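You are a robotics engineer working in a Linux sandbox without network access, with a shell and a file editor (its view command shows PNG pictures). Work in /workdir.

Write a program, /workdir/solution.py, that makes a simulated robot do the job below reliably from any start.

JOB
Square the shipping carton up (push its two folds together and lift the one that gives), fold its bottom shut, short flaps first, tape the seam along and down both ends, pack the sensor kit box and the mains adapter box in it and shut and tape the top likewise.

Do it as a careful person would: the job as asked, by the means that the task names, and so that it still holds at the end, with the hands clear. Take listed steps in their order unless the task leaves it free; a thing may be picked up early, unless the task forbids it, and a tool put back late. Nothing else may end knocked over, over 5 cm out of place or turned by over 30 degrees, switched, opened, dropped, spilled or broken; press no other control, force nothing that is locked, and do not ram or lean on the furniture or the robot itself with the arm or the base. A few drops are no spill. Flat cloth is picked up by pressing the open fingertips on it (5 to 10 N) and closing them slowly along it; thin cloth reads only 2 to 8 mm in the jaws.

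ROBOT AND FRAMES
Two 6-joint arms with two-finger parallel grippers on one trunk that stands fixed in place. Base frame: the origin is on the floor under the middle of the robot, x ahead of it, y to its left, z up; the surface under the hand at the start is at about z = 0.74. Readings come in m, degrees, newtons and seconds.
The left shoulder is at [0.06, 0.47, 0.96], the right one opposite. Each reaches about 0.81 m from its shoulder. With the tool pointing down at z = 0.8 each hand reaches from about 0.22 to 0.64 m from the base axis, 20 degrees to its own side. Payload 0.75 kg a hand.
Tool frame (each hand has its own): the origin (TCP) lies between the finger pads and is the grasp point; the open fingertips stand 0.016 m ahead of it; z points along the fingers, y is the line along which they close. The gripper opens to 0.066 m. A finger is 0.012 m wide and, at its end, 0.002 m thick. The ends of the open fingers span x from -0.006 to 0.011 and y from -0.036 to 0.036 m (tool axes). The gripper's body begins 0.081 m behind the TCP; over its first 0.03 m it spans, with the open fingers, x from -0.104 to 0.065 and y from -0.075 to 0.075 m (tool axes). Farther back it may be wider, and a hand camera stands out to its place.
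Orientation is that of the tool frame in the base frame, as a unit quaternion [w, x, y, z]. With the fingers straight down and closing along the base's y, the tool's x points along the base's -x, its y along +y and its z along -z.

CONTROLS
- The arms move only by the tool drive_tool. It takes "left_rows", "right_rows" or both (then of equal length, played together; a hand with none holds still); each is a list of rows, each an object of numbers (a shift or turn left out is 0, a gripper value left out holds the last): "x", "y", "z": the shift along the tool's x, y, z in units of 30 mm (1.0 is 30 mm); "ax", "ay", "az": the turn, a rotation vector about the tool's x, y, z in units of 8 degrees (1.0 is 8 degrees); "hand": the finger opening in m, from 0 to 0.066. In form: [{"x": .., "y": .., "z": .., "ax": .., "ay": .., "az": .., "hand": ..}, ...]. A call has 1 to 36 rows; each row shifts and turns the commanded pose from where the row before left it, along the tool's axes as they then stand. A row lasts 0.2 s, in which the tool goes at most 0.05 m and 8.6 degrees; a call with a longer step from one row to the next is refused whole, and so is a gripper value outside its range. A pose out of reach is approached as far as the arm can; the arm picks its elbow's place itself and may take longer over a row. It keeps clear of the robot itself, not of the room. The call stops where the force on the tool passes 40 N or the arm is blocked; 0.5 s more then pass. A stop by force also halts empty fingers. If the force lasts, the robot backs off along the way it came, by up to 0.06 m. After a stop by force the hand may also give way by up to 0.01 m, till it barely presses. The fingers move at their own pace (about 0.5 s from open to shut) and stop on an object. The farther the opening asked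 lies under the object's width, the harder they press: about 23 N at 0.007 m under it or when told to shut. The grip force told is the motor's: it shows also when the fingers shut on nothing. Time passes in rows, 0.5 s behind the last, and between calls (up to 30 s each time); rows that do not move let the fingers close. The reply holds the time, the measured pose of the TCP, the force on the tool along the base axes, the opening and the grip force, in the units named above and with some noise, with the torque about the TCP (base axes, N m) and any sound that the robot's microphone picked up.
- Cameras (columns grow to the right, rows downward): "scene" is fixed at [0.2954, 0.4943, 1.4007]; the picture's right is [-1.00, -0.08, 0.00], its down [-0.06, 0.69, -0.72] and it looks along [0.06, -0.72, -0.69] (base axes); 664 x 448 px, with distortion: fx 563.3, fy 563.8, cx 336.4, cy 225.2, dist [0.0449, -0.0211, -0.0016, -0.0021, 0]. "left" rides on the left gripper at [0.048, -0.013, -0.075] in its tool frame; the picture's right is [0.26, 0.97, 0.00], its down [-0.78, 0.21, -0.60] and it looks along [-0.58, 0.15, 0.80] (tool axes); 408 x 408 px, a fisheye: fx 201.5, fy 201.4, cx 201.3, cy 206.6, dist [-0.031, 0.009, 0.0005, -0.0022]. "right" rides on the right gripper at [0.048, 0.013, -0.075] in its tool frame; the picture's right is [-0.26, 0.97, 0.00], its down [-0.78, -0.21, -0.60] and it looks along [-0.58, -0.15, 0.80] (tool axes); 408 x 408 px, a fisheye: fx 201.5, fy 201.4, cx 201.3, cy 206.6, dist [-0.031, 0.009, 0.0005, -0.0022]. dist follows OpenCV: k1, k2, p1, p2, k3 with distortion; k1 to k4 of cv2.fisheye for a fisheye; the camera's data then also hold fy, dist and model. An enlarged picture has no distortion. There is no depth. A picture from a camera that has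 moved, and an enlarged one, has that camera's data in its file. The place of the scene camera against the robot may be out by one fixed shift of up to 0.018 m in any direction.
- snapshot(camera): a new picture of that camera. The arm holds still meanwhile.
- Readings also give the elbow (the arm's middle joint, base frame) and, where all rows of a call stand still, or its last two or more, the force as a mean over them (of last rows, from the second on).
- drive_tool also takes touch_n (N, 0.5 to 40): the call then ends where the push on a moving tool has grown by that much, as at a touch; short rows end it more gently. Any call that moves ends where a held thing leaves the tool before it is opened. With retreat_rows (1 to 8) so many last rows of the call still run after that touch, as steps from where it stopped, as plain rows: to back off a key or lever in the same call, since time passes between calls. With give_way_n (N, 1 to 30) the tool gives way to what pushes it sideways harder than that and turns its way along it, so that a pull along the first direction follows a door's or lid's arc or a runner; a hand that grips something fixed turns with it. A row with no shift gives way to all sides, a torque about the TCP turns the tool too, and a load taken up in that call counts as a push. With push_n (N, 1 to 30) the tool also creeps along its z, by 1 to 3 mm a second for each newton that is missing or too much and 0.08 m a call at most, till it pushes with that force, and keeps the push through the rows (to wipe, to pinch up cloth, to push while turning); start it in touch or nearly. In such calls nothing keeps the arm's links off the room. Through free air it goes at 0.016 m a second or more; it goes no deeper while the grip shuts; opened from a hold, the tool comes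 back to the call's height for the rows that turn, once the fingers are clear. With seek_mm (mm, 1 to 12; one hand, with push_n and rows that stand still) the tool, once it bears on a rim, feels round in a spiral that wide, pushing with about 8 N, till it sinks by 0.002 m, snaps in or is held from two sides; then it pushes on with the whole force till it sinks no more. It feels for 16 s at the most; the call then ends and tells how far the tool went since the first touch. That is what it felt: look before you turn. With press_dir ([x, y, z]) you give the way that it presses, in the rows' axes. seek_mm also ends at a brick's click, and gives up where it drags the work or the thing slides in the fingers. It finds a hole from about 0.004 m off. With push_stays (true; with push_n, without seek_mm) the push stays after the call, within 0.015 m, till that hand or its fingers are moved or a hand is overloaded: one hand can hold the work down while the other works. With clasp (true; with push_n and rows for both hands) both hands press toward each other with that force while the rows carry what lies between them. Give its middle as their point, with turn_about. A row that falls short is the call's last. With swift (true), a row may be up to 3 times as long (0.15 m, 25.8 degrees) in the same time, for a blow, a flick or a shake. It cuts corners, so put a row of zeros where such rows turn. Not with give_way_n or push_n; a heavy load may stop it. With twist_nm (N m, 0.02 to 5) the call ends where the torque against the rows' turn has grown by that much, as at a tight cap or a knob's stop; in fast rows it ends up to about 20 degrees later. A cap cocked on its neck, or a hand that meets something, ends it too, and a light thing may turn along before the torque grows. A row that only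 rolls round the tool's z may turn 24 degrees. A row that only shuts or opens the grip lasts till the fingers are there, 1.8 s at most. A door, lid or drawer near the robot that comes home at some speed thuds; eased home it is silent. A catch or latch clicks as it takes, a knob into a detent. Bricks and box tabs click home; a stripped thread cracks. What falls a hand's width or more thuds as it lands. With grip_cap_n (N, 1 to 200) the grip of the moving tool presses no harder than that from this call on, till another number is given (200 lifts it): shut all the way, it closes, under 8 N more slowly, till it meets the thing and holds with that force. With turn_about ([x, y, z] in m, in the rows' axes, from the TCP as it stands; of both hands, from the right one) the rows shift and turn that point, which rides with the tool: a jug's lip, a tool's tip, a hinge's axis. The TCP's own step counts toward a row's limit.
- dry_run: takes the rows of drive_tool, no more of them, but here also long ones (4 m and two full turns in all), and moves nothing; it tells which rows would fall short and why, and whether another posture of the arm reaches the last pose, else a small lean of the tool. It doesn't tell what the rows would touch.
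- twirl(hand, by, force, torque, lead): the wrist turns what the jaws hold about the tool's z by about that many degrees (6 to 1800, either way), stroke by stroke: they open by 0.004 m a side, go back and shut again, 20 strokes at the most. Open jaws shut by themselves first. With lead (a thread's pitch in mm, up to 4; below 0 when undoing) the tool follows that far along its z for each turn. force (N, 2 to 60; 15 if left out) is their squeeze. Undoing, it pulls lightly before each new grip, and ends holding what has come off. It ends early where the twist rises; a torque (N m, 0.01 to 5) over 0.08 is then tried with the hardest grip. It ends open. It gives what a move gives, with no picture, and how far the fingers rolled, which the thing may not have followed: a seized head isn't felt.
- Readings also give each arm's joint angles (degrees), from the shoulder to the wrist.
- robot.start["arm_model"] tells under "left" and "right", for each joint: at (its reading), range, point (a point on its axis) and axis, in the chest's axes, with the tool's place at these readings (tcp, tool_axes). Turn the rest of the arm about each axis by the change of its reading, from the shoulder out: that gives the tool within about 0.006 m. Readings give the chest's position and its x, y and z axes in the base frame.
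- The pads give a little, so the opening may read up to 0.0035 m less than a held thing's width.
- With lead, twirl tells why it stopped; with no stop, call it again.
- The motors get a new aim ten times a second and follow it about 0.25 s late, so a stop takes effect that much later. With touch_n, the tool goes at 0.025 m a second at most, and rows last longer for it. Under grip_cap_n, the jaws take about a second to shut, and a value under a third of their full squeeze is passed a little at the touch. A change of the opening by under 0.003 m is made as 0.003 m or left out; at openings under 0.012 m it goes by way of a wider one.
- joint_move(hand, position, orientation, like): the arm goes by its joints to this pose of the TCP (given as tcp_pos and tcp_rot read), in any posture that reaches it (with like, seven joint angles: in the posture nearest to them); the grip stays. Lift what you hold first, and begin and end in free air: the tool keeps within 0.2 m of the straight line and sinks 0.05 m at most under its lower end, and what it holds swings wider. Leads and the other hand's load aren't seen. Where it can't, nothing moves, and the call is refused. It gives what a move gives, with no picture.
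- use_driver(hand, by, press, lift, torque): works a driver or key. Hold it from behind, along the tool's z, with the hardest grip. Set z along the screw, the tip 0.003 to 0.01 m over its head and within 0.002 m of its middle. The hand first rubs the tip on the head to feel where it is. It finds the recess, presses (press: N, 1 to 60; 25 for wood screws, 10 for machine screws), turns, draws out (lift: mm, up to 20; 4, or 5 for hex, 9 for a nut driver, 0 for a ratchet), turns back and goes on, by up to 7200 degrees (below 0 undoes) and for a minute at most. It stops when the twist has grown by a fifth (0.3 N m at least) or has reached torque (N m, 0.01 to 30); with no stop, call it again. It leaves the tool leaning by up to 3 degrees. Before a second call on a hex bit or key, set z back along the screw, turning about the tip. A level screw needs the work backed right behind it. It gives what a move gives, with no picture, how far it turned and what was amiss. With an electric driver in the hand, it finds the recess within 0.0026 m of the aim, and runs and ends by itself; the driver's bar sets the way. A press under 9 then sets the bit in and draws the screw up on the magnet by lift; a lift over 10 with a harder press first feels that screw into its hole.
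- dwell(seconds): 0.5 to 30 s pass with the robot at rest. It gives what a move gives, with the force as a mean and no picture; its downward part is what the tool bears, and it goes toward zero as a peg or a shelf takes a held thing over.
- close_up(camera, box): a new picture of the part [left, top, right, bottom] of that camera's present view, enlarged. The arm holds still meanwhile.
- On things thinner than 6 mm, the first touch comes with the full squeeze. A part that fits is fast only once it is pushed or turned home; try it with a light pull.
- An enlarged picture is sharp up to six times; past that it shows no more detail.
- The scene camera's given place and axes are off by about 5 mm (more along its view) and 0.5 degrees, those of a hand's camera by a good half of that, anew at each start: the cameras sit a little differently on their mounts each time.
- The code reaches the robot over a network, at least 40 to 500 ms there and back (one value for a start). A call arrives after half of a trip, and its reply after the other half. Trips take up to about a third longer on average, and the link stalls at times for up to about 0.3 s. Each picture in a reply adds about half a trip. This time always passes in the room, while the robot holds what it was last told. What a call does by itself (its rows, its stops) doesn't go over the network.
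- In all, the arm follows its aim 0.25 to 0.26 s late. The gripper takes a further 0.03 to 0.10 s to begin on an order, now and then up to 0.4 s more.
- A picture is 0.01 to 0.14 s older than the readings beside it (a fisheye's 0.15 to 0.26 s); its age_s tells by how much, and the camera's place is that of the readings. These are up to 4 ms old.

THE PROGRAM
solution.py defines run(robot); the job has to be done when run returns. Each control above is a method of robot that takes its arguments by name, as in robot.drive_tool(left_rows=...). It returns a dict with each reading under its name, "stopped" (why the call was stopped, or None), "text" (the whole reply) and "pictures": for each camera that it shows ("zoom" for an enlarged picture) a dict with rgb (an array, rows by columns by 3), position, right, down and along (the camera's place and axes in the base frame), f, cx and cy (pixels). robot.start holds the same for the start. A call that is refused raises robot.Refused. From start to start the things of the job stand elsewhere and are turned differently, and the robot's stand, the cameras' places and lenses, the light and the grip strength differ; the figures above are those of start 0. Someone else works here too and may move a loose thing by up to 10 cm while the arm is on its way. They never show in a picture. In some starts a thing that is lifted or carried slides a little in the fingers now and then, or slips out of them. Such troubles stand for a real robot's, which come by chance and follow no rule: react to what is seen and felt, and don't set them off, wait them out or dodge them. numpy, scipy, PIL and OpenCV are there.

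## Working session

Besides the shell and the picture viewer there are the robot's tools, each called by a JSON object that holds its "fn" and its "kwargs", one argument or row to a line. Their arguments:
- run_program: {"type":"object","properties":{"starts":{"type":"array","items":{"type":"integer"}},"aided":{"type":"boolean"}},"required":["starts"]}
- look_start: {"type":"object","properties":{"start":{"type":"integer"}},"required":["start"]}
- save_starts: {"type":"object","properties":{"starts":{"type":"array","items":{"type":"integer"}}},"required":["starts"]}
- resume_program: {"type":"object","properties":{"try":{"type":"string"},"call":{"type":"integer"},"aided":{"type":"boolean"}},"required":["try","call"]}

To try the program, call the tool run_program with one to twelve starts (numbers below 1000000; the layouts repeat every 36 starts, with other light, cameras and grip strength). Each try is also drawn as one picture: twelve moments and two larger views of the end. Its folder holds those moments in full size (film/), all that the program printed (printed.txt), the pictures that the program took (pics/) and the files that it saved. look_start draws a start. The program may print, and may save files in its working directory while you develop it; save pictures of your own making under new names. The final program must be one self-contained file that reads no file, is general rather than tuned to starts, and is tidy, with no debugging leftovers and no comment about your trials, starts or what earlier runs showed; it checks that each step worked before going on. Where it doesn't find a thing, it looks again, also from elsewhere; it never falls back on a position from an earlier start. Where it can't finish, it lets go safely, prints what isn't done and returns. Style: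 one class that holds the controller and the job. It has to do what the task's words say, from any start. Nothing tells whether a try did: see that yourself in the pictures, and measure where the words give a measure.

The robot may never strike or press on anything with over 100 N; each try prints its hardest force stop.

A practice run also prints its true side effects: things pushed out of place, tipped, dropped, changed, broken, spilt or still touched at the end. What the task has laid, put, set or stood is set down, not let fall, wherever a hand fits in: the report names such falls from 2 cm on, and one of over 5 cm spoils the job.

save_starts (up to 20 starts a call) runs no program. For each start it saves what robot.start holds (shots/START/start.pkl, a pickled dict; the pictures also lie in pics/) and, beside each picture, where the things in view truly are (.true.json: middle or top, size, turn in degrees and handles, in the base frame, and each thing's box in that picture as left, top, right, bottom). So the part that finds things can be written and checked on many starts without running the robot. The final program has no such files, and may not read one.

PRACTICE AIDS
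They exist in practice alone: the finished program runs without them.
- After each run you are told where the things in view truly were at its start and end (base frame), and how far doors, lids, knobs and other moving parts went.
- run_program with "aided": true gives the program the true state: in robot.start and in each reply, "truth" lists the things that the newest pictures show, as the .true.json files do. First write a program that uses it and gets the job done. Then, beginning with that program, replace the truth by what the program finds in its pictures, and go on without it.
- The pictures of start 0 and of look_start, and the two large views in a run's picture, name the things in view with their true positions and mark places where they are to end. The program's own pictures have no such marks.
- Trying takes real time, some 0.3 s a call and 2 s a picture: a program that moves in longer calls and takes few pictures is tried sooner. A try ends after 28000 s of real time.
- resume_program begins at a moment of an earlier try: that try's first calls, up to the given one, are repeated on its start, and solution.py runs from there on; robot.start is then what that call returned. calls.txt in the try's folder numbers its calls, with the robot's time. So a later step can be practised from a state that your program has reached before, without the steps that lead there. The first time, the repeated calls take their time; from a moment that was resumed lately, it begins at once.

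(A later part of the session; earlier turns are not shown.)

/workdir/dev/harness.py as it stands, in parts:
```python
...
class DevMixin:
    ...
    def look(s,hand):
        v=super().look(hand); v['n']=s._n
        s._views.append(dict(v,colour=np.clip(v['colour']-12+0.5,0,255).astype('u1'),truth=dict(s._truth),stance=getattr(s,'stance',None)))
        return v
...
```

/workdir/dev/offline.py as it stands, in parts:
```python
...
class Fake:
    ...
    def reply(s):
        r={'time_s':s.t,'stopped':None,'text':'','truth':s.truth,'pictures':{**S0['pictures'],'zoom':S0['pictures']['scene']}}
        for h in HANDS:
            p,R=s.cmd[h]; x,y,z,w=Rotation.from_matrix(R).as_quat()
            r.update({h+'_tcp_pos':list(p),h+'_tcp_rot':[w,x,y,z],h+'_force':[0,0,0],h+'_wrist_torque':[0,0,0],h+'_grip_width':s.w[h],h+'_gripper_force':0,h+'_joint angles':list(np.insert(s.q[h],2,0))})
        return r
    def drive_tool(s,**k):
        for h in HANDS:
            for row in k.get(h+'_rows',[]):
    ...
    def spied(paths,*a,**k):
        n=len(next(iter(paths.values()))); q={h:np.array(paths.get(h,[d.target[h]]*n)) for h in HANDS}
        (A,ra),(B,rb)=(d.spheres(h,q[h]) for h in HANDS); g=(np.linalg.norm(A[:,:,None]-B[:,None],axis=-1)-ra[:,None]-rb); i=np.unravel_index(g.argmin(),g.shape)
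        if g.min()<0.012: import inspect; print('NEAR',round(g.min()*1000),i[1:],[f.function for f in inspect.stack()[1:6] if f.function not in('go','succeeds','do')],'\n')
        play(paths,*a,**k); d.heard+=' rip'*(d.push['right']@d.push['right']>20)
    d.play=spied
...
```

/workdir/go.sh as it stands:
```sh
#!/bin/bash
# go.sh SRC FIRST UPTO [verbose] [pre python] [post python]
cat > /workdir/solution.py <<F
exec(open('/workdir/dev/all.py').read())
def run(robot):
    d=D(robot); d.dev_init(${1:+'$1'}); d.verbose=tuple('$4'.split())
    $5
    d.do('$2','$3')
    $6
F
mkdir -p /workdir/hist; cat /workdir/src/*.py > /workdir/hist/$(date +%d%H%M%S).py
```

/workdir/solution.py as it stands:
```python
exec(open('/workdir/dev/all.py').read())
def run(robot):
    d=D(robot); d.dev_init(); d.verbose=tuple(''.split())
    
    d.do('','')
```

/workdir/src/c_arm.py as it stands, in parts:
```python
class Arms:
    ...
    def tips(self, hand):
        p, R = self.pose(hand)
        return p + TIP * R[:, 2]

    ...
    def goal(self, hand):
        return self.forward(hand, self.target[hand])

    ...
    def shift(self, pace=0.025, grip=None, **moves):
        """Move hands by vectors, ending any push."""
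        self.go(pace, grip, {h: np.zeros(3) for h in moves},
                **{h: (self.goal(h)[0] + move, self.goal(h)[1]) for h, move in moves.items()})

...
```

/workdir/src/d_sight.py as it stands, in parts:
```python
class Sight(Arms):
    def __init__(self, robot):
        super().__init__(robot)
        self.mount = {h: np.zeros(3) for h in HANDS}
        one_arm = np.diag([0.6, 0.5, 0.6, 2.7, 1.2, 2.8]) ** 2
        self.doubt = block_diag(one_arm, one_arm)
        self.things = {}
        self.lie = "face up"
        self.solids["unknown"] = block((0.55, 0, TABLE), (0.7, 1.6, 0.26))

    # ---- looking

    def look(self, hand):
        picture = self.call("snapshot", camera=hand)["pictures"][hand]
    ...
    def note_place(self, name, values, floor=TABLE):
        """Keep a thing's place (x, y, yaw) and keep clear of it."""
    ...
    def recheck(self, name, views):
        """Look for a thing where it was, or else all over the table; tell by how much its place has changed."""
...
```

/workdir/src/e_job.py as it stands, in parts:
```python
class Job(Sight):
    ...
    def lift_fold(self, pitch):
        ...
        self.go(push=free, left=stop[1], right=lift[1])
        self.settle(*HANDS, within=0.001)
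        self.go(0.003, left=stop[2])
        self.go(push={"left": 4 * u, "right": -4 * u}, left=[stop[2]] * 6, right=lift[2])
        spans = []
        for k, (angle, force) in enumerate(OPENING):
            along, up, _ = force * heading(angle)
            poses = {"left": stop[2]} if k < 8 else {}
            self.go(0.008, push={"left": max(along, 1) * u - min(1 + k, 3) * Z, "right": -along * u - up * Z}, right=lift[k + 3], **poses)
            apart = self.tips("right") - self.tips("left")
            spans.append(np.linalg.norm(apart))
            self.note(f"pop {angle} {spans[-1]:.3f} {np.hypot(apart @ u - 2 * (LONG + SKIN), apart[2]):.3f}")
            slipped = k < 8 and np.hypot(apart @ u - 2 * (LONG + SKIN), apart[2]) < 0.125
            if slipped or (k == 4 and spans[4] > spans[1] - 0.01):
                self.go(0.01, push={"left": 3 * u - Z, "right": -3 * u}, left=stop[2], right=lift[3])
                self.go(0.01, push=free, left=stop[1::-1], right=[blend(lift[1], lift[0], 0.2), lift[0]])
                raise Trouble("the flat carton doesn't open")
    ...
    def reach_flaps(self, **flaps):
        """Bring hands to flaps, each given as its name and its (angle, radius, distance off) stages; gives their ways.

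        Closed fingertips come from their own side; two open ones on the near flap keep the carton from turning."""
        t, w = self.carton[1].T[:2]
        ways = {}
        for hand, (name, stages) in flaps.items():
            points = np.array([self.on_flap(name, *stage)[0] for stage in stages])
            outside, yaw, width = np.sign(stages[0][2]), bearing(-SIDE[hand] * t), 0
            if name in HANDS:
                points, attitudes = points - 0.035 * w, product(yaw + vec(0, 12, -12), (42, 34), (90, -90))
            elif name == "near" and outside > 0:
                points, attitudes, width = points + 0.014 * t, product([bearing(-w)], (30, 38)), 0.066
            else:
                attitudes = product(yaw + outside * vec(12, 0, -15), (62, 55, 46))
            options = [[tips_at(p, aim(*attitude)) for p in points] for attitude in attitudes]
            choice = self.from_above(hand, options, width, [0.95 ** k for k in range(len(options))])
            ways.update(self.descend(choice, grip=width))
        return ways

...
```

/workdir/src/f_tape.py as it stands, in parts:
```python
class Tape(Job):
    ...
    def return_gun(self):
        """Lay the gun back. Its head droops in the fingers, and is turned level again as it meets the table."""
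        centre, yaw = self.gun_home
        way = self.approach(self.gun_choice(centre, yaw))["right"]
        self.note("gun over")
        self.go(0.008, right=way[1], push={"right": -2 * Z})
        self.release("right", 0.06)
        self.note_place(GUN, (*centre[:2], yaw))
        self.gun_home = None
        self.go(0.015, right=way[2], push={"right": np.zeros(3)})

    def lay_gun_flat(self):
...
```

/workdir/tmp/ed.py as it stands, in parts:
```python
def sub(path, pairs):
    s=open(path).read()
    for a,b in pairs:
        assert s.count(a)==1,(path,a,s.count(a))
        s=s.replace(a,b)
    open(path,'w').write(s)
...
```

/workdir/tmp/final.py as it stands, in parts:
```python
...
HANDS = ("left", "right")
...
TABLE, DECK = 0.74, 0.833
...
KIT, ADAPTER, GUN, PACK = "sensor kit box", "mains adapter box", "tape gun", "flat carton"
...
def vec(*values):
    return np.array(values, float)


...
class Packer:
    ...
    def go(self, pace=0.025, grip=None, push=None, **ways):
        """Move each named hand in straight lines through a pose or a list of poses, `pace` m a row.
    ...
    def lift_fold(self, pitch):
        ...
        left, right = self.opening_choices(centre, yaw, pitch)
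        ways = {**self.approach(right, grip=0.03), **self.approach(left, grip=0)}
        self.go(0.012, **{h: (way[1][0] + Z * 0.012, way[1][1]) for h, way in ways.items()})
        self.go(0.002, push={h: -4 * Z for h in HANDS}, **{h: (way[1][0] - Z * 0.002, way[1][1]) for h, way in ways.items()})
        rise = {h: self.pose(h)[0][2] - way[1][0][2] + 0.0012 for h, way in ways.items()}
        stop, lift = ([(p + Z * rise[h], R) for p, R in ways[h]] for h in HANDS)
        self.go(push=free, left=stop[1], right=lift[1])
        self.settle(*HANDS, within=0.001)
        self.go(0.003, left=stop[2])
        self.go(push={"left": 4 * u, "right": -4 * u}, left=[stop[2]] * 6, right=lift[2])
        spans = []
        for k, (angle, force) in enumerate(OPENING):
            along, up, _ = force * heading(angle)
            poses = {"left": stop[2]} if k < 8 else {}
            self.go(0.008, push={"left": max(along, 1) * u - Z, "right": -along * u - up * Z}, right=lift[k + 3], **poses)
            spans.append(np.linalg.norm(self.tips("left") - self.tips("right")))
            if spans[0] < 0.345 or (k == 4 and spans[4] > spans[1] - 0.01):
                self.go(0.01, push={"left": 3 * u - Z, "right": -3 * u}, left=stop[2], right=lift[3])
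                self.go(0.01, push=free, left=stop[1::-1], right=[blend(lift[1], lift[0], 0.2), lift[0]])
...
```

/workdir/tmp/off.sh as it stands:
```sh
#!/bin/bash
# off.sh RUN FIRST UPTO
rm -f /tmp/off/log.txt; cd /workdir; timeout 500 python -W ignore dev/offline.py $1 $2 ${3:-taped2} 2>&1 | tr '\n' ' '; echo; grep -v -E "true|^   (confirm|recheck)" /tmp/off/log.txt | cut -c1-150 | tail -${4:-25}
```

```bash
cd /workdir; sed -i "s/' rip'\*(d.push\['right'\]@d.push\['right'\]>20)/' rip'*bool(d.push['right']@d.push['right']>20)/" dev/offline.py; ./go.sh "" "" ""; time tmp/off.sh 107_start4 parkK taped2 8; cat build.py; cat dev/all.py
```

```text
mark parkA 115 mark parkA 115 mark parkK 115 mark lined 141 mark popped 192 mark stood 232 mark short 259 mark shut1 325 mark carried 349 NEAR -1 (np.int64(12), np.int64(17)) ['roll', 'follow_seam', 'lay_strip', 'tape']   NEAR 1 (np.int64(12), np.int64(17)) ['lay_strip', 'tape']   mark mid 422 NEAR -3 (np.int64(12), np.int64(17)) ['roll', 'follow_seam', 'lay_strip', 'tape']   NEAR -16 (np.int64(12), np.int64(17)) ['roll', 'follow_seam', 'lay_strip', 'tape']   NEAR -16 (np.int64(12), np.int64(17)) ['roll', 'follow_seam', 'lay_strip', 'tape']   NEAR -4 (np.int64(12), np.int64(17)) ['roll', 'follow_seam', 'lay_strip', 'tape']   NEAR 1 (np.int64(8), np.int64(17)) ['roll', 'follow_seam', 'lay_strip', 'tape']   NEAR 0 (np.int64(8), np.int64(17)) ['roll', 'follow_seam', 'tape_wall', 'lay_strip']   NEAR -1 (np.int64(8), np.int64(17)) ['roll', 'follow_seam', 'tape_wall', 'lay_strip']   NEAR -2 (np.int64(8), np.int64(17)) ['roll', 'follow_seam', 'tape_wall', 'lay_strip']   NEAR -2 (np.int64(8), np.int64(17)) ['roll', 'follow_seam', 'tape_wall', 'lay_strip']   mark laid 439 NEAR -1 (np.int64(8), np.int64(17)) ['roll', 'cut', 'tape']   NEAR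 -9 (np.int64(8), np.int64(17)) ['roll', 'cut', 'tape']   NEAR -11 (np.int64(8), np.int64(17)) ['roll', 'cut', 'tape']   NEAR -11 (np.int64(8), np.int64(17)) ['roll', 'cut', 'tape']   NEAR -11 (np.int64(8), np.int64(17)) ['roll', 'cut', 'tape']   NEAR -7 (np.int64(8), np.int64(17)) ['roll', 'cut', 'tape']   NEAR -16 (np.int64(12), np.int64(17)) ['roll', 'cut', 'tape']   mark taped1 490 mark flipped 560 NEAR -7 (np.int64(12), np.int64(9)) ['swing', 'approach', 'descend', 'reach_flaps', 'splay_long_flaps']   NEAR -7 (np.int64(12), np.int64(9)) ['descend', 'reach_flaps', 'splay_long_flaps', 'pack']   NEAR 12 (np.int64(9), np.int64(12)) ['settle', 'descend', 'reach_flaps', 'splay_long_flaps', 'pack']   NEAR 12 (np.int64(9), np.int64(12)) ['settle', 'descend', 'reach_flaps', 'splay_long_flaps', 'pack']   NEAR 12 (np.int64(9), np.int64(12)) ['settle', 'descend', 'reach_flaps', 'splay_long_flaps', 'pack']   NEAR 12 (np.int64(9), np.int64(12)) ['settle', 'descend', 'reach_flaps', 'splay_long_flaps', 'pack']   mark A 627 mark K 670 mark near 733 mark shut2 768 mark carried 795 NEAR -15 (np.int64(12), np.int64(17)) ['roll', 'follow_seam', 'lay_strip', 'tape']   NEAR -11 (np.int64(12), np.int64(17)) ['lay_strip', 'tape']   NEAR 2 (np.int64(12), np.int64(4)) ['lay_strip', 'tape']   mark mid 871 NEAR -3 (np.int64(12), np.int64(17)) ['roll', 'follow_seam', 'lay_strip', 'tape']   NEAR -16 (np.int64(12), np.int64(17)) ['roll', 'follow_seam', 'lay_strip', 'tape']   NEAR -17 (np.int64(12), np.int64(17)) ['roll', 'follow_seam', 'lay_strip', 'tape']   NEAR -4 (np.int64(12), np.int64(17)) ['roll', 'follow_seam', 'lay_strip', 'tape']   NEAR 1 (np.int64(8), np.int64(17)) ['roll', 'follow_seam', 'lay_strip', 'tape']   NEAR 0 (np.int64(8), np.int64(17)) ['roll', 'follow_seam', 'tape_wall', 'lay_strip']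   NEAR -1 (np.int64(8), np.int64(17)) ['roll', 'follow_seam', 'tape_wall', 'lay_strip']   NEAR -2 (np.int64(8), np.int64(17)) ['roll', 'follow_seam', 'tape_wall', 'lay_strip']   NEAR -2 (np.int64(8), np.int64(17)) ['roll', 'follow_seam', 'tape_wall', 'lay_strip']   mark laid 888 NEAR -2 (np.int64(8), np.int64(17)) ['roll', 'cut', 'tape']   NEAR -10 (np.int64(8), np.int64(17)) ['roll', 'cut', 'tape']   NEAR -12 (np.int64(8), np.int64(17)) ['roll', 'cut', 'tape']   NEAR -12 (np.int64(8), np.int64(17)) ['roll', 'cut', 'tape']   NEAR -12 (np.int64(8), np.int64(17)) ['roll', 'cut', 'tape']   NEAR -7 (np.int64(8), np.int64(17)) ['roll', 'cut', 'tape']   NEAR -17 (np.int64(12), np.int64(17)) ['roll', 'cut', 'tape']   mark taped2 939 
restored 107_start4 parkK 114.6 114.6 0.0
   goal [ 0.39  -0.06   0.747] -90
   let up far 60 -4
   let up near 59 -3
   station [  0.39   -0.155 127.   ] 8
   let up near 60 1
   let up far 61 -4
   station [  0.39   -0.155 127.   ] 8
import re,sys,ast
R=lambda n:open(f'/workdir/src/{n}.py').read()
HEAD='''"""Square up, tape, pack and seal a shipping carton with two soft-jointed arms.

The hand cameras first calibrate the joints and find the things; the two boxes wait on the robot's deck while the
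carton is opened, shut and taped at its bottom, and turned over. Every step is checked in new pictures, and after a
mishap the robot frees its hands, looks again and repeats the step."""

'''
def clean(s):
    return ''.join(l for l in s.splitlines(True) if not re.search(r"in globals\(\)|self\.(note|seen|mark)\(",l))
inits,bodies=[],[]
for n in ('c_arm','d_sight','e_job','f_tape'):
    s=clean(R(n)).split('\n',1)[1]
    m=re.match(r"    def __init__\(self, robot\):\n((?:        .*\n)+)\n",s)
    if m: inits.append(m.group(1).replace("        super().__init__(robot)\n","")); s=s[m.end():]
    bodies.append(s.strip('\n'))
out=HEAD+clean(R('a_geom')).strip('\n')+'\n\n\n'+clean(R('b_see')).strip('\n')+'\n\n\nclass Packer:\n    """The controller of both arms and their cameras, and the job that it does."""\n\n    def __init__(self, robot):\n'+''.join(inits)+'\n'+'\n\n'.join(bodies)+'\n\n\ndef run(robot):\n    Packer(robot).work()\n'
tree=ast.parse(out)
names=[f.name for c in tree.body if isinstance(c,ast.ClassDef) for f in c.body if isinstance(f,ast.FunctionDef)]
assert len(names)==len(set(names)),[n for n in names if names.count(n)>1]
for n in names+[f.name for f in tree.body if isinstance(f,ast.FunctionDef)]+re.findall(r'\b[A-Z_]{3,}\b',R('a_geom')):
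    if len(re.findall(r'\b'+n+r'\b',out))<2 and n not in('__init__','run'): print('unused',n)
print(len(out.splitlines()),'lines; longest',max(map(len,out.splitlines())))
open(sys.argv[1] if len(sys.argv)>1 else '/workdir/solution.py','w').write(out)
import builtins
def print(*a,**k):
    with open('log.txt','a') as f: builtins.print(*a,file=f,**k)
for f in ('src/a_geom','src/b_see','src/c_arm','src/d_sight','src/e_job','src/f_tape','dev/harness','dev/aid'): exec(compile(open(f'/workdir/{f}.py').read(),f'/workdir/{f}.py','exec'))
import traceback
NAMES='survey parkK popped stood shut1 taped1 flipped A K shut2 taped2'.split()
class D(Aid,DevMixin,Tape):
    def do(d,first=None,upto=None):
        "first = first step to run"
        S=list(zip(NAMES,d.steps()))
        try:
            for n,(what,f) in S[NAMES.index(first) if first else 0:NAMES.index(upto)+1 if upto else None]:
                if not d.succeeds(what,f): print('GAVE UP',n); break
                d.mark(n)
            else:
                if not upto: d.stand_by(*HANDS); print('ALL DONE')
        except Exception: print(''.join(traceback.format_exc().splitlines(True)[-9:]))
        d.save()
real	0m16.767s
user	0m16.717s
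sys	0m0.159s
```

```bash
cd /workdir; cat tmp/ed.py; cat > tmp/e.py <<'E'
from ed import *
sub(J,"attitudes = product(yaw + outside * vec(12, 0, -15), (62, 55, 46))","attitudes = product(yaw + outside * vec(12, 0, -15), (62, 55, 46) if outside > 0 else (47, 41))")
sub(C,'''        for h in HANDS:
            if self.tips(h)[2] < TABLE + 0.22:
                for move in (-0.03 * self.goal(h)[1][:, 2], 0.03 * Z, 0.03 * Z):
                    with suppress(Trouble):
                        self.shift(0.012, **{h: move})
''','''        low = sorted((h for h in HANDS if self.tips(h)[2] < TABLE + 0.22), key=lambda h: -self.tips(h)[2])
        for (back, up), h in product(((0.03, 0), (0.01, 0.025), (0, 0.03)), low):
            with suppress(Trouble):
                self.shift(0.012, **{h: up * Z - back * self.goal(h)[1][:, 2]})
''')
sub(T,'''        self.note_place(GUN, (*centre[:2], yaw))
        self.gun_home = None
        self.go(0.015, right=way[2], push={"right": np.zeros(3)})
''','''        self.lie = "face up"
        self.note_place(GUN, (*centre[:2], yaw))
        self.go(0.015, right=way[2], push={"right": np.zeros(3)})
        if self.recheck(GUN, [self.look("right")]) < 0.03 and self.lie == "face up":
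            self.gun_home = None
''')
E
PYTHONPATH=tmp python tmp/e.py; ./go.sh "" "" ""; for r in 107_start4 108_start10 108_start15; do tmp/off.sh $r parkK taped2 3 | sed 's/NEAR -\?[0-9]* ([^)]*), np.int64(17)) \[[^]]*\]//g' | tr -s ' '; done; cat dev/aid.py; cat tmp/sum.sh
```

```text
def sub(path, pairs):
    s=open(path).read()
    for a,b in pairs:
        assert s.count(a)==1,(path,a,s.count(a))
        s=s.replace(a,b)
    open(path,'w').write(s)
def swap(path,start,end,new):
    s=open(path).read(); a=s.index(start); b=s.index(end,a) if end else len(s)
    open(path,'w').write(s[:a]+new+s[b:])
A,B,C,S,J,T=['src/'+n+'.py' for n in ('a_geom','b_see','c_arm','d_sight','e_job','f_tape')]
mark parkA 115 mark parkA 115 mark parkK 115 mark lined 141 mark popped 192 mark stood 232 mark short 259 mark shut1 325 mark carried 349 mark mid 422 mark laid 439 mark taped1 490 mark flipped 560 NEAR -7 (np.int64(12), np.int64(9)) ['swing', 'approach', 'descend', 'reach_flaps', 'splay_long_flaps'] NEAR -7 (np.int64(12), np.int64(9)) ['descend', 'reach_flaps', 'splay_long_flaps', 'pack'] NEAR 12 (np.int64(9), np.int64(12)) ['settle', 'descend', 'reach_flaps', 'splay_long_flaps', 'pack'] NEAR 12 (np.int64(9), np.int64(12)) ['settle', 'descend', 'reach_flaps', 'splay_long_flaps', 'pack'] NEAR 12 (np.int64(9), np.int64(12)) ['settle', 'descend', 'reach_flaps', 'splay_long_flaps', 'pack'] NEAR 12 (np.int64(9), np.int64(12)) ['settle', 'descend', 'reach_flaps', 'splay_long_flaps', 'pack'] mark A 627 mark K 670 mark near 733 mark shut2 768 mark carried 795 NEAR 2 (np.int64(12), np.int64(4)) ['lay_strip', 'tape'] mark mid 871 mark laid 888 mark taped2 939 
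 let up near 60 1
 let up far 61 -4
 station [ 0.39 -0.155 127. ] 8
mark parkA 154 mark parkA 154 mark parkK 154 mark lined 180 mark popped 232 mark stood 273 mark short 299 mark shut1 365 mark carried 389 mark mid 472 mark laid 489 mark taped1 537 mark flipped 610 NEAR -7 (np.int64(12), np.int64(9)) ['swing', 'approach', 'descend', 'reach_flaps', 'splay_long_flaps'] NEAR -7 (np.int64(12), np.int64(9)) ['descend', 'reach_flaps', 'splay_long_flaps', 'pack'] NEAR 12 (np.int64(9), np.int64(12)) ['settle', 'descend', 'reach_flaps', 'splay_long_flaps', 'pack'] NEAR 12 (np.int64(9), np.int64(12)) ['settle', 'descend', 'reach_flaps', 'splay_long_flaps', 'pack'] NEAR 12 (np.int64(9), np.int64(12)) ['settle', 'descend', 'reach_flaps', 'splay_long_flaps', 'pack'] NEAR 12 (np.int64(9), np.int64(12)) ['settle', 'descend', 'reach_flaps', 'splay_long_flaps', 'pack'] mark A 673 mark K 721 mark near 784 mark shut2 819 mark carried 853 NEAR 2 (np.int64(12), np.int64(4)) ['lay_strip', 'tape'] mark mid 931 mark laid 948 mark taped2 995 
 let up near 60 1
 let up far 61 -4
 station [ 0.39 -0.155 127. ] 8
mark parkA 136 mark parkA 136 mark parkK 136 mark lined 163 mark popped 214 mark stood 256 mark short 282 mark shut1 349 mark carried 373 mark mid 446 mark laid 463 mark taped1 511 mark flipped 582 NEAR -7 (np.int64(12), np.int64(9)) ['swing', 'approach', 'descend', 'reach_flaps', 'splay_long_flaps'] NEAR -7 (np.int64(12), np.int64(9)) ['descend', 'reach_flaps', 'splay_long_flaps', 'pack'] NEAR 12 (np.int64(9), np.int64(12)) ['settle', 'descend', 'reach_flaps', 'splay_long_flaps', 'pack'] NEAR 12 (np.int64(9), np.int64(12)) ['settle', 'descend', 'reach_flaps', 'splay_long_flaps', 'pack'] NEAR 12 (np.int64(9), np.int64(12)) ['settle', 'descend', 'reach_flaps', 'splay_long_flaps', 'pack'] NEAR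 12 (np.int64(9), np.int64(12)) ['settle', 'descend', 'reach_flaps', 'splay_long_flaps', 'pack'] mark A 656 mark K 697 mark near 762 mark shut2 798 mark carried 823 NEAR 2 (np.int64(12), np.int64(4)) ['lay_strip', 'tape'] mark mid 896 mark laid 913 mark taped2 966 
 let up near 60 1
 let up far 61 -4
 station [ 0.39 -0.155 127. ] 8
class Aid:
    verbose=()
    use_truth=True
    def note(s,tag):
        if tag.startswith('pick '): print('  ',s.err(tag[5:])); return
        if tag=='trouble': print('   at call',s._n,s.state['time_s'],[l.split(', in ')[1].split()[0] for l in traceback.format_exc().split('\n') if ', in ' in l][1:]); return
        if tag=='pack': print('  ',s.err(PACK),s.things[PACK][0][:2],round(s.things[PACK][1])); return
        if not any(tag.startswith(v) for v in s.verbose): return
        if tag=='slid': print('   slid',*[((s.pose(h)[0]-s.goal(h)[0])*1000).round() for h in HANDS]); return
        if tag.startswith('gun'): s.call('snapshot',camera='scene'); g=s.T('red tape gun'); print(tag,g['centre'],g['handles'],g['yaw'],g['tilt'],s.state['right_force']); return
        if tag.startswith('roll'): return s.true_roller(tag)
        if tag.startswith('steer'): print('        ',tag,round(s._hand[1],2),s.heard[getattr(s,'_h',0):]); s._h=len(s.heard); return
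        s.fl(tag); print('      ',*[f"{h[0]} dp={((s.pose(h)[0]-s.goal(h)[0])*1000).round()} F={np.round(s.state[h+'_force'])} w={s.opening(h)}" for h in HANDS])
        if tag.startswith('lower'): b=s._truth[tag[6:]]; print('    box',((vec(*b['centre'])-s.carton[0])@s.carton[1]*1000).round(),b['tilt'])
    def true_carton(s,stance=None,T=None,near=None):
        T=T or s._truth; stance=stance or s.stance; near=s.place[2] if near is None else near
        g=lambda k,f='centre':np.array(T['shipping carton '+k][f])
        t=g('left wall')-g('right wall'); c=(g('left wall')+g('right wall'))/2; yaw=bearing(t)
        swap=abs(wrap(yaw-near))>90; yaw=near+wrap(yaw-near,180)
        part='top' if stance=='upright' else 'bottom'
        a={k:float(T.get(f'shipping carton {k} {part} flap',{}).get('now',np.nan)) for k in('left','right','front','back')}
        front=(g('back wall')-c)@heading(yaw+90)<0 if stance!='lying' else True
        b=g('back wall')-c; sh=np.degrees(np.arcsin(np.clip(b@heading(yaw)/WIDE,-1,1)))*(-1 if front else 1)
        return vec(c[0],c[1],yaw,sh,a['right' if swap else 'left'],a['left' if swap else 'right'],a['front' if front else 'back'],a['back' if front else 'front'])
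    def seen(s,values,quality,guess):
        q=np.round(quality if len(quality)<4 else [len(quality),max(quality)],2)
        try: t=s.true_carton()
        except KeyError: print(f'[{s._n}] {s.stance[:3]}',values.round(3)[:2],values[2:].round().astype(int),q); return
        k=vec(1000,1000,1,1,1,1,1,1); I=lambda v:' '.join(f'{x:.0f}' for x in v)
        print(f'[{s._n}] {s.stance[:3]} true {I(t*k)} | guess {I(((guess-t)*k)[:3])} | fit {I((values-t)*k)}',q)
        s._views[-1]['carton']=(s.stance,guess,t)
    def true_gun(s):
        from scipy.optimize import least_squares
        s.call('snapshot',camera='scene'); g=s.T('red tape gun'); H=vec(*g['handles'][0]); p,R=s.pose('right'); G0=R@s.gun_in_hand[1]
        def res(v):
            G=rotation(v)@G0
            return np.r_[(G@(0.0933,0.0172,0)-(vec(*g['centre'])-H))/0.0005,(np.degrees(np.arccos(G[2,2]))-g['tilt'])/0.4,wrap(bearing(G[:,0])-g['yaw'])*np.hypot(*G[:2,0])/0.4,v/0.1]
        return H,rotation(least_squares(res,np.zeros(3)).x)@G0,G0
    def true_roller(s,tag=''):
        H,G,G0=s.true_gun(); p,R=s.pose('right')
        r=H+G@ROLLER; nom=p+R@s.working_point['right']; c,y=s.tbox(); C=turn(2,s.place[2]+wrap(y-s.place[2],180))
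        I=lambda v:' '.join(f'{x:.0f}' for x in v)
        print(f'[{s._n}]',tag[5:],'| true',I((r-c)@C*1000),'axle t,z',I(np.degrees(G[:,2]@C)[[0,2]]),'| read',I((nom-s.carton[0])@s.carton[1]*1000),'axle',I(np.degrees(G0[:,2]@s.carton[1])[[0,2]]),'| piv',I(np.degrees(rotvec(G0.T@G))),'F',I(vec(*s.state['right_force'])@C),'car',I((c-s.carton[0])@C*1000),round(wrap(y-s.place[2],180)),'w',round(1e3*s.opening('right'),1),s.heard[getattr(s,'_h',0):]); s._h=len(s.heard)
#!/bin/bash
for d in runs/$1_*; do echo -n "= ${d#runs/}: "; grep -E "MARK|Could not|GAVE|ALL DONE|Error" $d/log.txt | awk '{ if ($2=="MARK") {if ($3!="parkA" && $3!="survey") printf "%s ", $3; t=$6} else {sub(/Could not [^:]*: /,""); printf "[%s] ", substr($0,1,70)} } END {print t}'; doneTraceback (most recent call last):
  File "/workdir/tmp/e.py", line 2, in <module>
    sub(J,"attitudes = product(yaw + outside * vec(12, 0, -15), (62, 55, 46))","attitudes = product(yaw + outside * vec(12, 0, -15), (62, 55, 46) if outside > 0 else (47, 41))")
    ~~~^^^^^^^^^^^^^^^^^^^^^^^^^^^^^^^^^^^^^^^^^^^^^^^^^^^^^^^^^^^^^^^^^^^^^^^^^^^^^^^^^^^^^^^^^^^^^^^^^^^^^^^^^^^^^^^^^^^^^^^^^^^^^^^^^^^^^^^^^^^^^^^^^^^^^^^^^^^^^^^^^^^^^^^^^^
TypeError: sub() takes 2 positional arguments but 3 were given
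```

```bash
cd /workdir; for s in 8 11; do echo == $s; grep -n -E "pop |Could|lined|goal" runs/108_start$s/log.txt | cut -c1-190 | head -60; done
```

```text
== 8
9:   goal [ 0.39  -0.06   0.747] -90
15:== MARK lined call 72 t=145.2 real=220
16:[89] pop 11 0.331 0.114 wall 2 l0 r0 f0 b0 c=[ 0.39  -0.058  0.746] yaw=92 tilt=0       l dp=[ -8. -15.   4.] F=[-2.  3.  2.] w=0.0 r dp=[-9. 18.  3.] F=[ 3.  0. -4.] w=0.03
17:Could not square the carton up: the flat carton doesn't open.
19:   goal [ 0.39  -0.06   0.747] -90
22:== MARK lined call 99 t=190.8 real=292
23:[116] pop 11 0.368 0.152 wall 4 l0 r0 f0 b0 c=[ 0.391 -0.062  0.758] yaw=92 tilt=0       l dp=[ 2.  2. -1.] F=[-3. 13.  7.] w=0.0 r dp=[-1. -2. -2.] F=[  2. -10.  -2.] w=0.03
24:[118] pop 11 0.367 0.150 wall 11 l0 r0 f0 b0 c=[ 0.391 -0.062  0.76 ] yaw=92 tilt=0       l dp=[ 1.  1. -1.] F=[-2. 17.  7.] w=0.0 r dp=[-2. -1. -1.] F=[  5. -14.  -2.] w=0.03
25:[120] pop 11 0.366 0.150 wall 11 l0 r0 f0 b0 c=[ 0.391 -0.062  0.76 ] yaw=92 tilt=0       l dp=[ 0.  1. -1.] F=[-0. 21.  8.] w=0.0 r dp=[-3. -1. -1.] F=[  4. -19.  -1.] w=0.03
26:[122] pop 25 0.360 0.150 wall 24 l0 r0 f0 b0 c=[ 0.391 -0.056  0.775] yaw=92 tilt=0       l dp=[ 0.  1. -1.] F=[-3. 18.  9.] w=0.0 r dp=[-2. -2. -2.] F=[ -0. -17.   0.] w=0.03
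27:[124] pop 40 0.347 0.151 wall 40 l0 r0 f0 b0 c=[ 0.391 -0.046  0.792] yaw=92 tilt=0       l dp=[ 2.  1. -1.] F=[-1. 14.  9.] w=0.0 r dp=[-1. -2. -2.] F=[ -1. -12.   3.] w=0.03
28:[126] pop 55 0.330 0.152 wall 54 l0 r0 f0 b0 c=[ 0.39  -0.033  0.804] yaw=91 tilt=0       l dp=[ 2.  1. -1.] F=[-1.  7.  6.] w=0.0 r dp=[ 1. -5. -3.] F=[ -2. -10.   4.] w=0.03
29:[128] pop 72 0.302 0.152 wall 72 l0 r0 f0 b0 c=[ 0.39  -0.012  0.815] yaw=92 tilt=0       l dp=[ 2.  1. -1.] F=[-3.  7.  8.] w=0.0 r dp=[ 1. -4. -2.] F=[-5. -8.  8.] w=0.0295
30:[130] pop 92 0.261 0.154 wall 93 l0 r0 f0 b0 c=[0.39  0.014 0.82 ] yaw=92 tilt=1       l dp=[ 2.  1. -1.] F=[-2.  6.  9.] w=0.0 r dp=[ 1. -4. -1.] F=[-5. -6.  8.] w=0.0295
31:[133] pop 108 0.287 0.117 wall 109 l0 r0 f0 b0 c=[0.388 0.036 0.814] yaw=92 tilt=0       l dp=[-1.  1. -1.] F=[ 3. -1. -4.] w=0.0 r dp=[-0. -3. -1.] F=[-4. -4.  9.] w=0.0297
32:[135] pop 124 0.247 0.083 wall 130 l0 r0 f0 b0 c=[0.394 0.044 0.801] yaw=90 tilt=0       l dp=[-1.  1. -1.] F=[ 3. -1. -5.] w=0.0 r dp=[ 4. -9. -8.] F=[-6. -8.  2.] w=0.0297
33:[137] pop 108 0.286 0.109 wall 120 l0 r0 f0 b0 c=[0.396 0.022 0.809] yaw=89 tilt=0       l dp=[-1.  1. -0.] F=[ 3. -1. -4.] w=0.0 r dp=[  3.  -5. -11.] F=[7. 9. 3.] w=0.03
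34:[139] pop 92 0.326 0.142 wall 104 l0 r0 f0 b0 c=[0.395 0.003 0.816] yaw=89 tilt=0       l dp=[-1.  1. -0.] F=[ 3. -1. -3.] w=0.0 r dp=[ 1. -1. -5.] F=[7. 7. 4.] w=0.03
57:Could not tape its bottom: the tape doesn't lie right.
70:Could not tape its bottom: the tape was cut short.
84:Could not tape its bottom: the tape was cut short.
== 11
9:   goal [ 0.39  -0.06   0.747] -90
15:== MARK lined call 74 t=131.5 real=207
16:[92] pop 11 0.332 0.115 wall 2 l0 r0 f0 b0 c=[ 0.4   -0.066  0.746] yaw=88 tilt=0       l dp=[-15. -17.   4.] F=[-5.  4.  3.] w=0.0 r dp=[-8. 14.  1.] F=[ 3.  0. -4.] w=0.0299
17:Could not square the carton up: the flat carton doesn't open.
19:   goal [ 0.39  -0.06   0.747] -90
22:== MARK lined call 102 t=174.2 real=268
23:[120] pop 11 0.331 0.114 wall 2 l0 r0 f0 b0 c=[ 0.4   -0.063  0.746] yaw=88 tilt=0       l dp=[-14. -18.   4.] F=[-3.  3.  3.] w=0.0 r dp=[-9. 15.  1.] F=[ 4.  1. -4.] w=0.0299
24:Could not square the carton up: the flat carton doesn't open.
26:   goal [ 0.39  -0.06   0.747] -90
29:== MARK lined call 130 t=212.4 real=333
30:[145] pop 11 0.362 0.145 wall 3 l0 r-0 f0 b0 c=[ 0.4   -0.066  0.749] yaw=88 tilt=3       l dp=[ 1. -1.  3.] F=[-1. 12.  6.] w=0.0 r dp=[-5.  1. -3.] F=[ 2. -8. -3.] w=0.0299
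31:[147] pop 11 0.361 0.144 wall 10 l0 r-0 f0 b0 c=[ 0.4   -0.066  0.752] yaw=88 tilt=0       l dp=[ 1. -2.  2.] F=[-2. 16.  7.] w=0.0 r dp=[-7.  2. -2.] F=[  1. -11.  -2.] w=0.0299
32:[149] pop 11 0.360 0.144 wall 10 l0 r-0 f0 b0 c=[ 0.4   -0.066  0.752] yaw=88 tilt=0       l dp=[ 1. -2.  2.] F=[-2. 23. 10.] w=0.0 r dp=[-7.  2. -2.] F=[  3. -16.  -1.] w=0.0299
33:[151] pop 25 0.354 0.144 wall 24 l0 r-0 f0 b0 c=[ 0.398 -0.064  0.774] yaw=87 tilt=0       l dp=[ 0. -2.  1.] F=[ 1. 17.  8.] w=0.0 r dp=[-4.  1. -3.] F=[ -0. -14.   1.] w=0.0299
34:[153] pop 40 0.342 0.145 wall 40 l0 r-0 f0 b0 c=[ 0.398 -0.053  0.792] yaw=87 tilt=0       l dp=[ 1. -2.  1.] F=[ 0. 15.  7.] w=0.0 r dp=[-3. -0. -3.] F=[ -0. -10.   2.] w=0.0299
35:[155] pop 55 0.326 0.148 wall 54 l0 r-0 f0 b0 c=[ 0.399 -0.038  0.805] yaw=87 tilt=0       l dp=[ 1. -2. -0.] F=[-0.  6.  4.] w=0.0 r dp=[-2. -3. -4.] F=[ -4. -10.   5.] w=0.0299
36:[157] pop 72 0.300 0.150 wall 71 l0 r-0 f0 b0 c=[ 0.4   -0.02   0.815] yaw=87 tilt=0       l dp=[ 1. -1. -1.] F=[0. 7. 6.] w=0.0 r dp=[-0. -6. -4.] F=[-4. -8.  4.] w=0.0299
37:[159] pop 92 0.260 0.152 wall 92 l0 r-0 f0 b0 c=[0.401 0.006 0.82 ] yaw=87 tilt=1       l dp=[ 1. -1. -1.] F=[-3.  5.  5.] w=0.0 r dp=[ 2. -6. -2.] F=[-4. -6.  7.] w=0.0299
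38:[162] pop 108 0.285 0.114 wall 109 l0 r-0 f0 b0 c=[0.402 0.029 0.814] yaw=87 tilt=0       l dp=[-0. -2.  1.] F=[ 4. -2. -4.] w=0.0 r dp=[ 2. -5. -2.] F=[-3. -3.  8.] w=0.0299
39:[164] pop 124 0.244 0.081 wall 129 l0 r-0 f0 b0 c=[0.404 0.04  0.802] yaw=87 tilt=0       l dp=[-0. -2.  1.] F=[ 3. -1. -4.] w=0.0 r dp=[ 2. -8. -7.] F=[-6. -7.  3.] w=0.0299
40:[166] pop 108 0.283 0.108 wall 117 l0 r-0 f0 b0 c=[0.402 0.018 0.81 ] yaw=86 tilt=0       l dp=[-0. -2.  1.] F=[ 3. -0. -4.] w=0.0 r dp=[ 1. -5. -9.] F=[7. 8. 3.] w=0.0299
41:[168] pop 92 0.323 0.138 wall 102 l0 r-0 f0 b0 c=[ 0.401 -0.001  0.817] yaw=86 tilt=0       l dp=[-1. -2.  1.] F=[ 4. -1. -4.] w=0.0 r dp=[-0. -2. -5.] F=[5. 6. 3.] w=0.0299
64:Could not tape its bottom: the tape doesn't lie right.
77:Could not tape its bottom: the tape was cut short.
85:Could not tape its bottom: can't make out the tape gun in the hand.
```

```bash
cd /workdir; cat > tmp/e.py <<'E'
from ed import *
sub(J,[("attitudes = product(yaw + outside * vec(12, 0, -15), (62, 55, 46))","attitudes = product(yaw + outside * vec(12, 0, -15), (62, 55, 46) if outside > 0 else (47, 41))"),
('''        self.go(0.003, left=stop[2])
        self.go(push={"left": 4 * u, "right": -4 * u}, left=[stop[2]] * 6, right=lift[2])
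''','''        self.go(0.003, push={"left": [-2 * Z, 1.5 * u - 2 * Z]}, left=stop[1:3])
        self.go(push={"left": 4 * u - 2 * Z, "right": -4 * u}, left=[stop[2]] * 6, right=lift[2])
'''),
("max(along, 1) * u - min(1 + k, 3) * Z","max(along, 1) * u - min(2.5 + k, 3) * Z")])
sub(C,[('''        for h in HANDS:
            if self.tips(h)[2] < TABLE + 0.22:
                for move in (-0.03 * self.goal(h)[1][:, 2], 0.03 * Z, 0.03 * Z):
                    with suppress(Trouble):
                        self.shift(0.012, **{h: move})
''','''        low = sorted((h for h in HANDS if self.tips(h)[2] < TABLE + 0.22), key=lambda h: -self.tips(h)[2])
        for (back, up), h in product(((0.03, 0), (0.01, 0.025), (0, 0.03)), low):
            with suppress(Trouble):
                self.shift(0.012, **{h: up * Z - back * self.goal(h)[1][:, 2]})
''')])
sub(T,[('''        self.note_place(GUN, (*centre[:2], yaw))
        self.gun_home = None
        self.go(0.015, right=way[2], push={"right": np.zeros(3)})
''','''        self.lie = "face up"
        self.note_place(GUN, (*centre[:2], yaw))
        self.go(0.015, right=way[2], push={"right": np.zeros(3)})
        if self.recheck(GUN, [self.look("right")]) < 0.03 and self.lie == "face up":
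            self.gun_home = None
''')])
E
PYTHONPATH=tmp python tmp/e.py; ./go.sh "" "" ""; for r in 107_start4 108_start10; do tmp/off.sh $r parkK taped2 3 | sed 's/NEAR -\?[0-9]* ([^)]*), np.int64(17)) \[[^]]*\]//g' | tr -s ' '; done; python build.py tmp/final.py; cat dev/harness.py
```

```text
mark parkA 115 mark parkA 115 mark parkK 115 mark lined 141 mark popped 192 mark stood 233 mark short 259 mark shut1 325 mark carried 349 mark mid 422 mark laid 439 mark taped1 490 mark flipped 560 mark A 628 mark K 671 mark near 734 mark shut2 770 mark carried 796 NEAR 2 (np.int64(12), np.int64(4)) ['lay_strip', 'tape'] mark mid 872 mark laid 889 mark taped2 940 
 let up near 60 1
 let up far 61 -4
 station [ 0.39 -0.155 127. ] 8
mark parkA 154 mark parkA 154 mark parkK 154 mark lined 180 mark popped 232 mark stood 273 mark short 299 mark shut1 365 mark carried 389 mark mid 472 mark laid 490 mark taped1 537 mark flipped 610 mark A 675 mark K 723 mark near 787 mark shut2 823 mark carried 850 NEAR 2 (np.int64(12), np.int64(4)) ['lay_strip', 'tape'] mark mid 929 mark laid 946 mark taped2 994 
 let up near 60 1
 let up far 61 -4
 station [ 0.39 -0.155 127. ] 8
1853 lines; longest 144
# dev-only helpers, exec'd after the src files
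import pickle,glob,os,sys,time
np.set_printoptions(precision=4,suppress=True,linewidth=220)
OUT=[]
def DRAW(views,counts,D,M):
  k=0; OUT.clear()
  for view,n in zip(views,counts):
    im=cv2.resize(np.clip(view['colour'][:,:,::-1]-12,0,255).astype('u1'),None,fx=2,fy=2,interpolation=cv2.INTER_CUBIC)
    if n:
      for (a,b,_),nn,dd,mm in zip(*view['drawn'],D[k:k+n],M[k:k+n]):
        a,b=(a*0.75+b*0.25+nn*dd+0.25)*2,(b*0.75+a*0.25+nn*dd+0.25)*2
        cv2.line(im,tuple((a*16).astype(int)),tuple((b*16).astype(int)),(0,255,0) if mm>0.3 else (255,0,255),1,cv2.LINE_AA,4)
    OUT.append(im); k+=n
TN={GUN:'red tape gun'}
def packtruth(T):
    b=T['shipping carton back wall']['centre']; l=T['shipping carton left wall']['centre']
    y=bearing(vec(*b)-l); c=vec(*b)-heading(y)*0.075
    return vec(c[0],c[1],y)
class DevMixin:
    _n=0
    def dev_init(s,src=None):
        s._truth={}; s._marks={}; s._views=[]; s._note(s.robot.start); s._t0=time.time()
        if src:
            now=s.robot.start; best=(9e9,)
            for f in glob.glob(f'/workdir/runs/{src}*/marks.pkl'):
                try: M=pickle.load(open(f,'rb'))
                except Exception: continue
                for t,m in M.items():
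                    if abs(t-now['time_s'])<15:
                        d=pickle.loads(m['d']); e=sum(np.abs(d['target'][h]-d['offset'][h]-s.reading(h)[0]).sum() for h in HANDS)+2*abs(t-now['time_s'])
                        if e<best[0]: best=e,f,t,M
            e,f,t,M=best
            print('restored',f.split('/')[3],M[t]['_name'],t,now['time_s'],round(e,1)); s.__dict__.update(pickle.loads(M[t]['d'])); s._marks={k:v for k,v in M.items() if k<=t}
            pickle.dump(s._marks,open('marks.pkl','wb'))
    def _note(s,r):
        for t in r.get('truth',[]) or []: s._truth[t['name']]=dict(t,_n=s._n)
    def call(s,name,**k):
        s._n+=1
        r=super().call(name,**k); s._note(r)
        ex=[l for l in r['text'].split('\n') if l and not l.startswith(('time_s','left_','right_','chest','left joints allow','right joints allow','stops so far')) and name not in ('close_up','snapshot','dry_run','joint_move')]
        if ex and not (all(l.startswith('heard: rip') and 'snap' not in l for l in ex)): print(f'  !![{s._n}]',' / '.join(ex)[:200])
        return r
    def look(s,hand):
        v=super().look(hand); v['n']=s._n
        s._views.append(dict(v,colour=np.clip(v['colour']-12+0.5,0,255).astype('u1'),truth=dict(s._truth),stance=getattr(s,'stance',None)))
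        return v
    def save(s): pickle.dump(s._views,open('views.pkl','wb'))
    def mark(s,name):
        d={k:v for k,v in s.__dict__.items() if k not in('robot','views','state','_marks','_views','_t0','verbose') and not callable(v)}; d['_w']={h:s.opening(h) for h in HANDS}
        s._marks[s.state['time_s']]={'_name':name,'d':pickle.dumps(d)}
        pickle.dump(s._marks,open('marks.pkl','wb')); s.save(); print(f'== MARK {name} call {s._n} t={s.state["time_s"]} real={time.time()-s._t0:.0f}')
    def show(s,tag='',hs=HANDS):
        for h in ([hs] if isinstance(hs,str) else hs):
            p,R=s.pose(h); pc,Rc=s.goal(h)
            print(f"[{s._n}] {tag} {h[0]} tip={s.tips(h).round(3)} dp={((p-pc)*1000).round()} F={np.round(s.state[h+'_force'])} w={s.opening(h)} q={s.joints(h).round()}")
    def T(s,k): return s._truth['shipping carton '+k] if 'shipping carton '+k in s._truth else s._truth[k]
    def tbox(s):
        W={k:s._truth.get(f'shipping carton {k} wall') for k in('left','right','back')}
        if not (W['left'] and W['right']): return np.zeros(3),0
        a,b=vec(*W['left']['centre']),vec(*W['right']['centre'])
        return (a+b)/2,bearing(a-b)
    def fl(s,tag='',snap=True):
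        if 'truth' not in s.state and not s._truth: return
        if snap: s.call('snapshot',camera='scene')
        g=lambda k:s._truth.get('shipping carton '+k,{}).get('now',-99)
        c,y=s.tbox()
        part='top' if getattr(s,'stance','')=='upright' else 'bottom'
        print(f"[{s._n}] {tag} wall {g('left wall'):.0f}",*[f"{k[0]}{g(f'{k} {part} flap'):.0f}" for k in('left','right','front','back')],f"c={c.round(3)} yaw={y:.0f} tilt={s._truth.get('shipping carton',{}).get('tilt')}",end='')
    def true_place(s,name):
        if name==PACK: return packtruth(s._truth)
        t=s._truth[TN.get(name,name)]; return vec(*(t['handles'][0] if name==GUN else t['centre'])[:2],t['yaw'])
    def err(s,name):
        try:
            c,y=s.things[name]; t=s.true_place(name); return f"{name[:6]} err {((c[:2]-t[:2])*1000).round()} {wrap(y-t[2],180 if name in BOXES else 360):.1f}"
        except KeyError: return name+' ?'
    def zoom(s,P,half=70,cam='scene'):
        sys.path.insert(0,'/workdir/dev'); import lib
        if cam!='scene' or not hasattr(s,'_scene'):
            c=s.call('snapshot',camera=cam)['pictures'][cam]
            if cam=='scene': s._scene=c
        else: c=s._scene
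        H,W=c['rgb'].shape[:2]; u=lib.project(c,np.array(P))[0]; hx=half*W/H
        u=np.clip(u,[hx,half],[W-1-hx,H-1-half])
        return s.call('close_up',camera=cam,box=[int(b) for b in (u[0]-hx,u[1]-half,u[0]+hx,u[1]+half)])['pictures']['zoom']
```

```bash
cd /workdir; ./go.sh "" "" "" "steer" "globals()['ATTEMPTS']=3"
```

```text
(no output)
```

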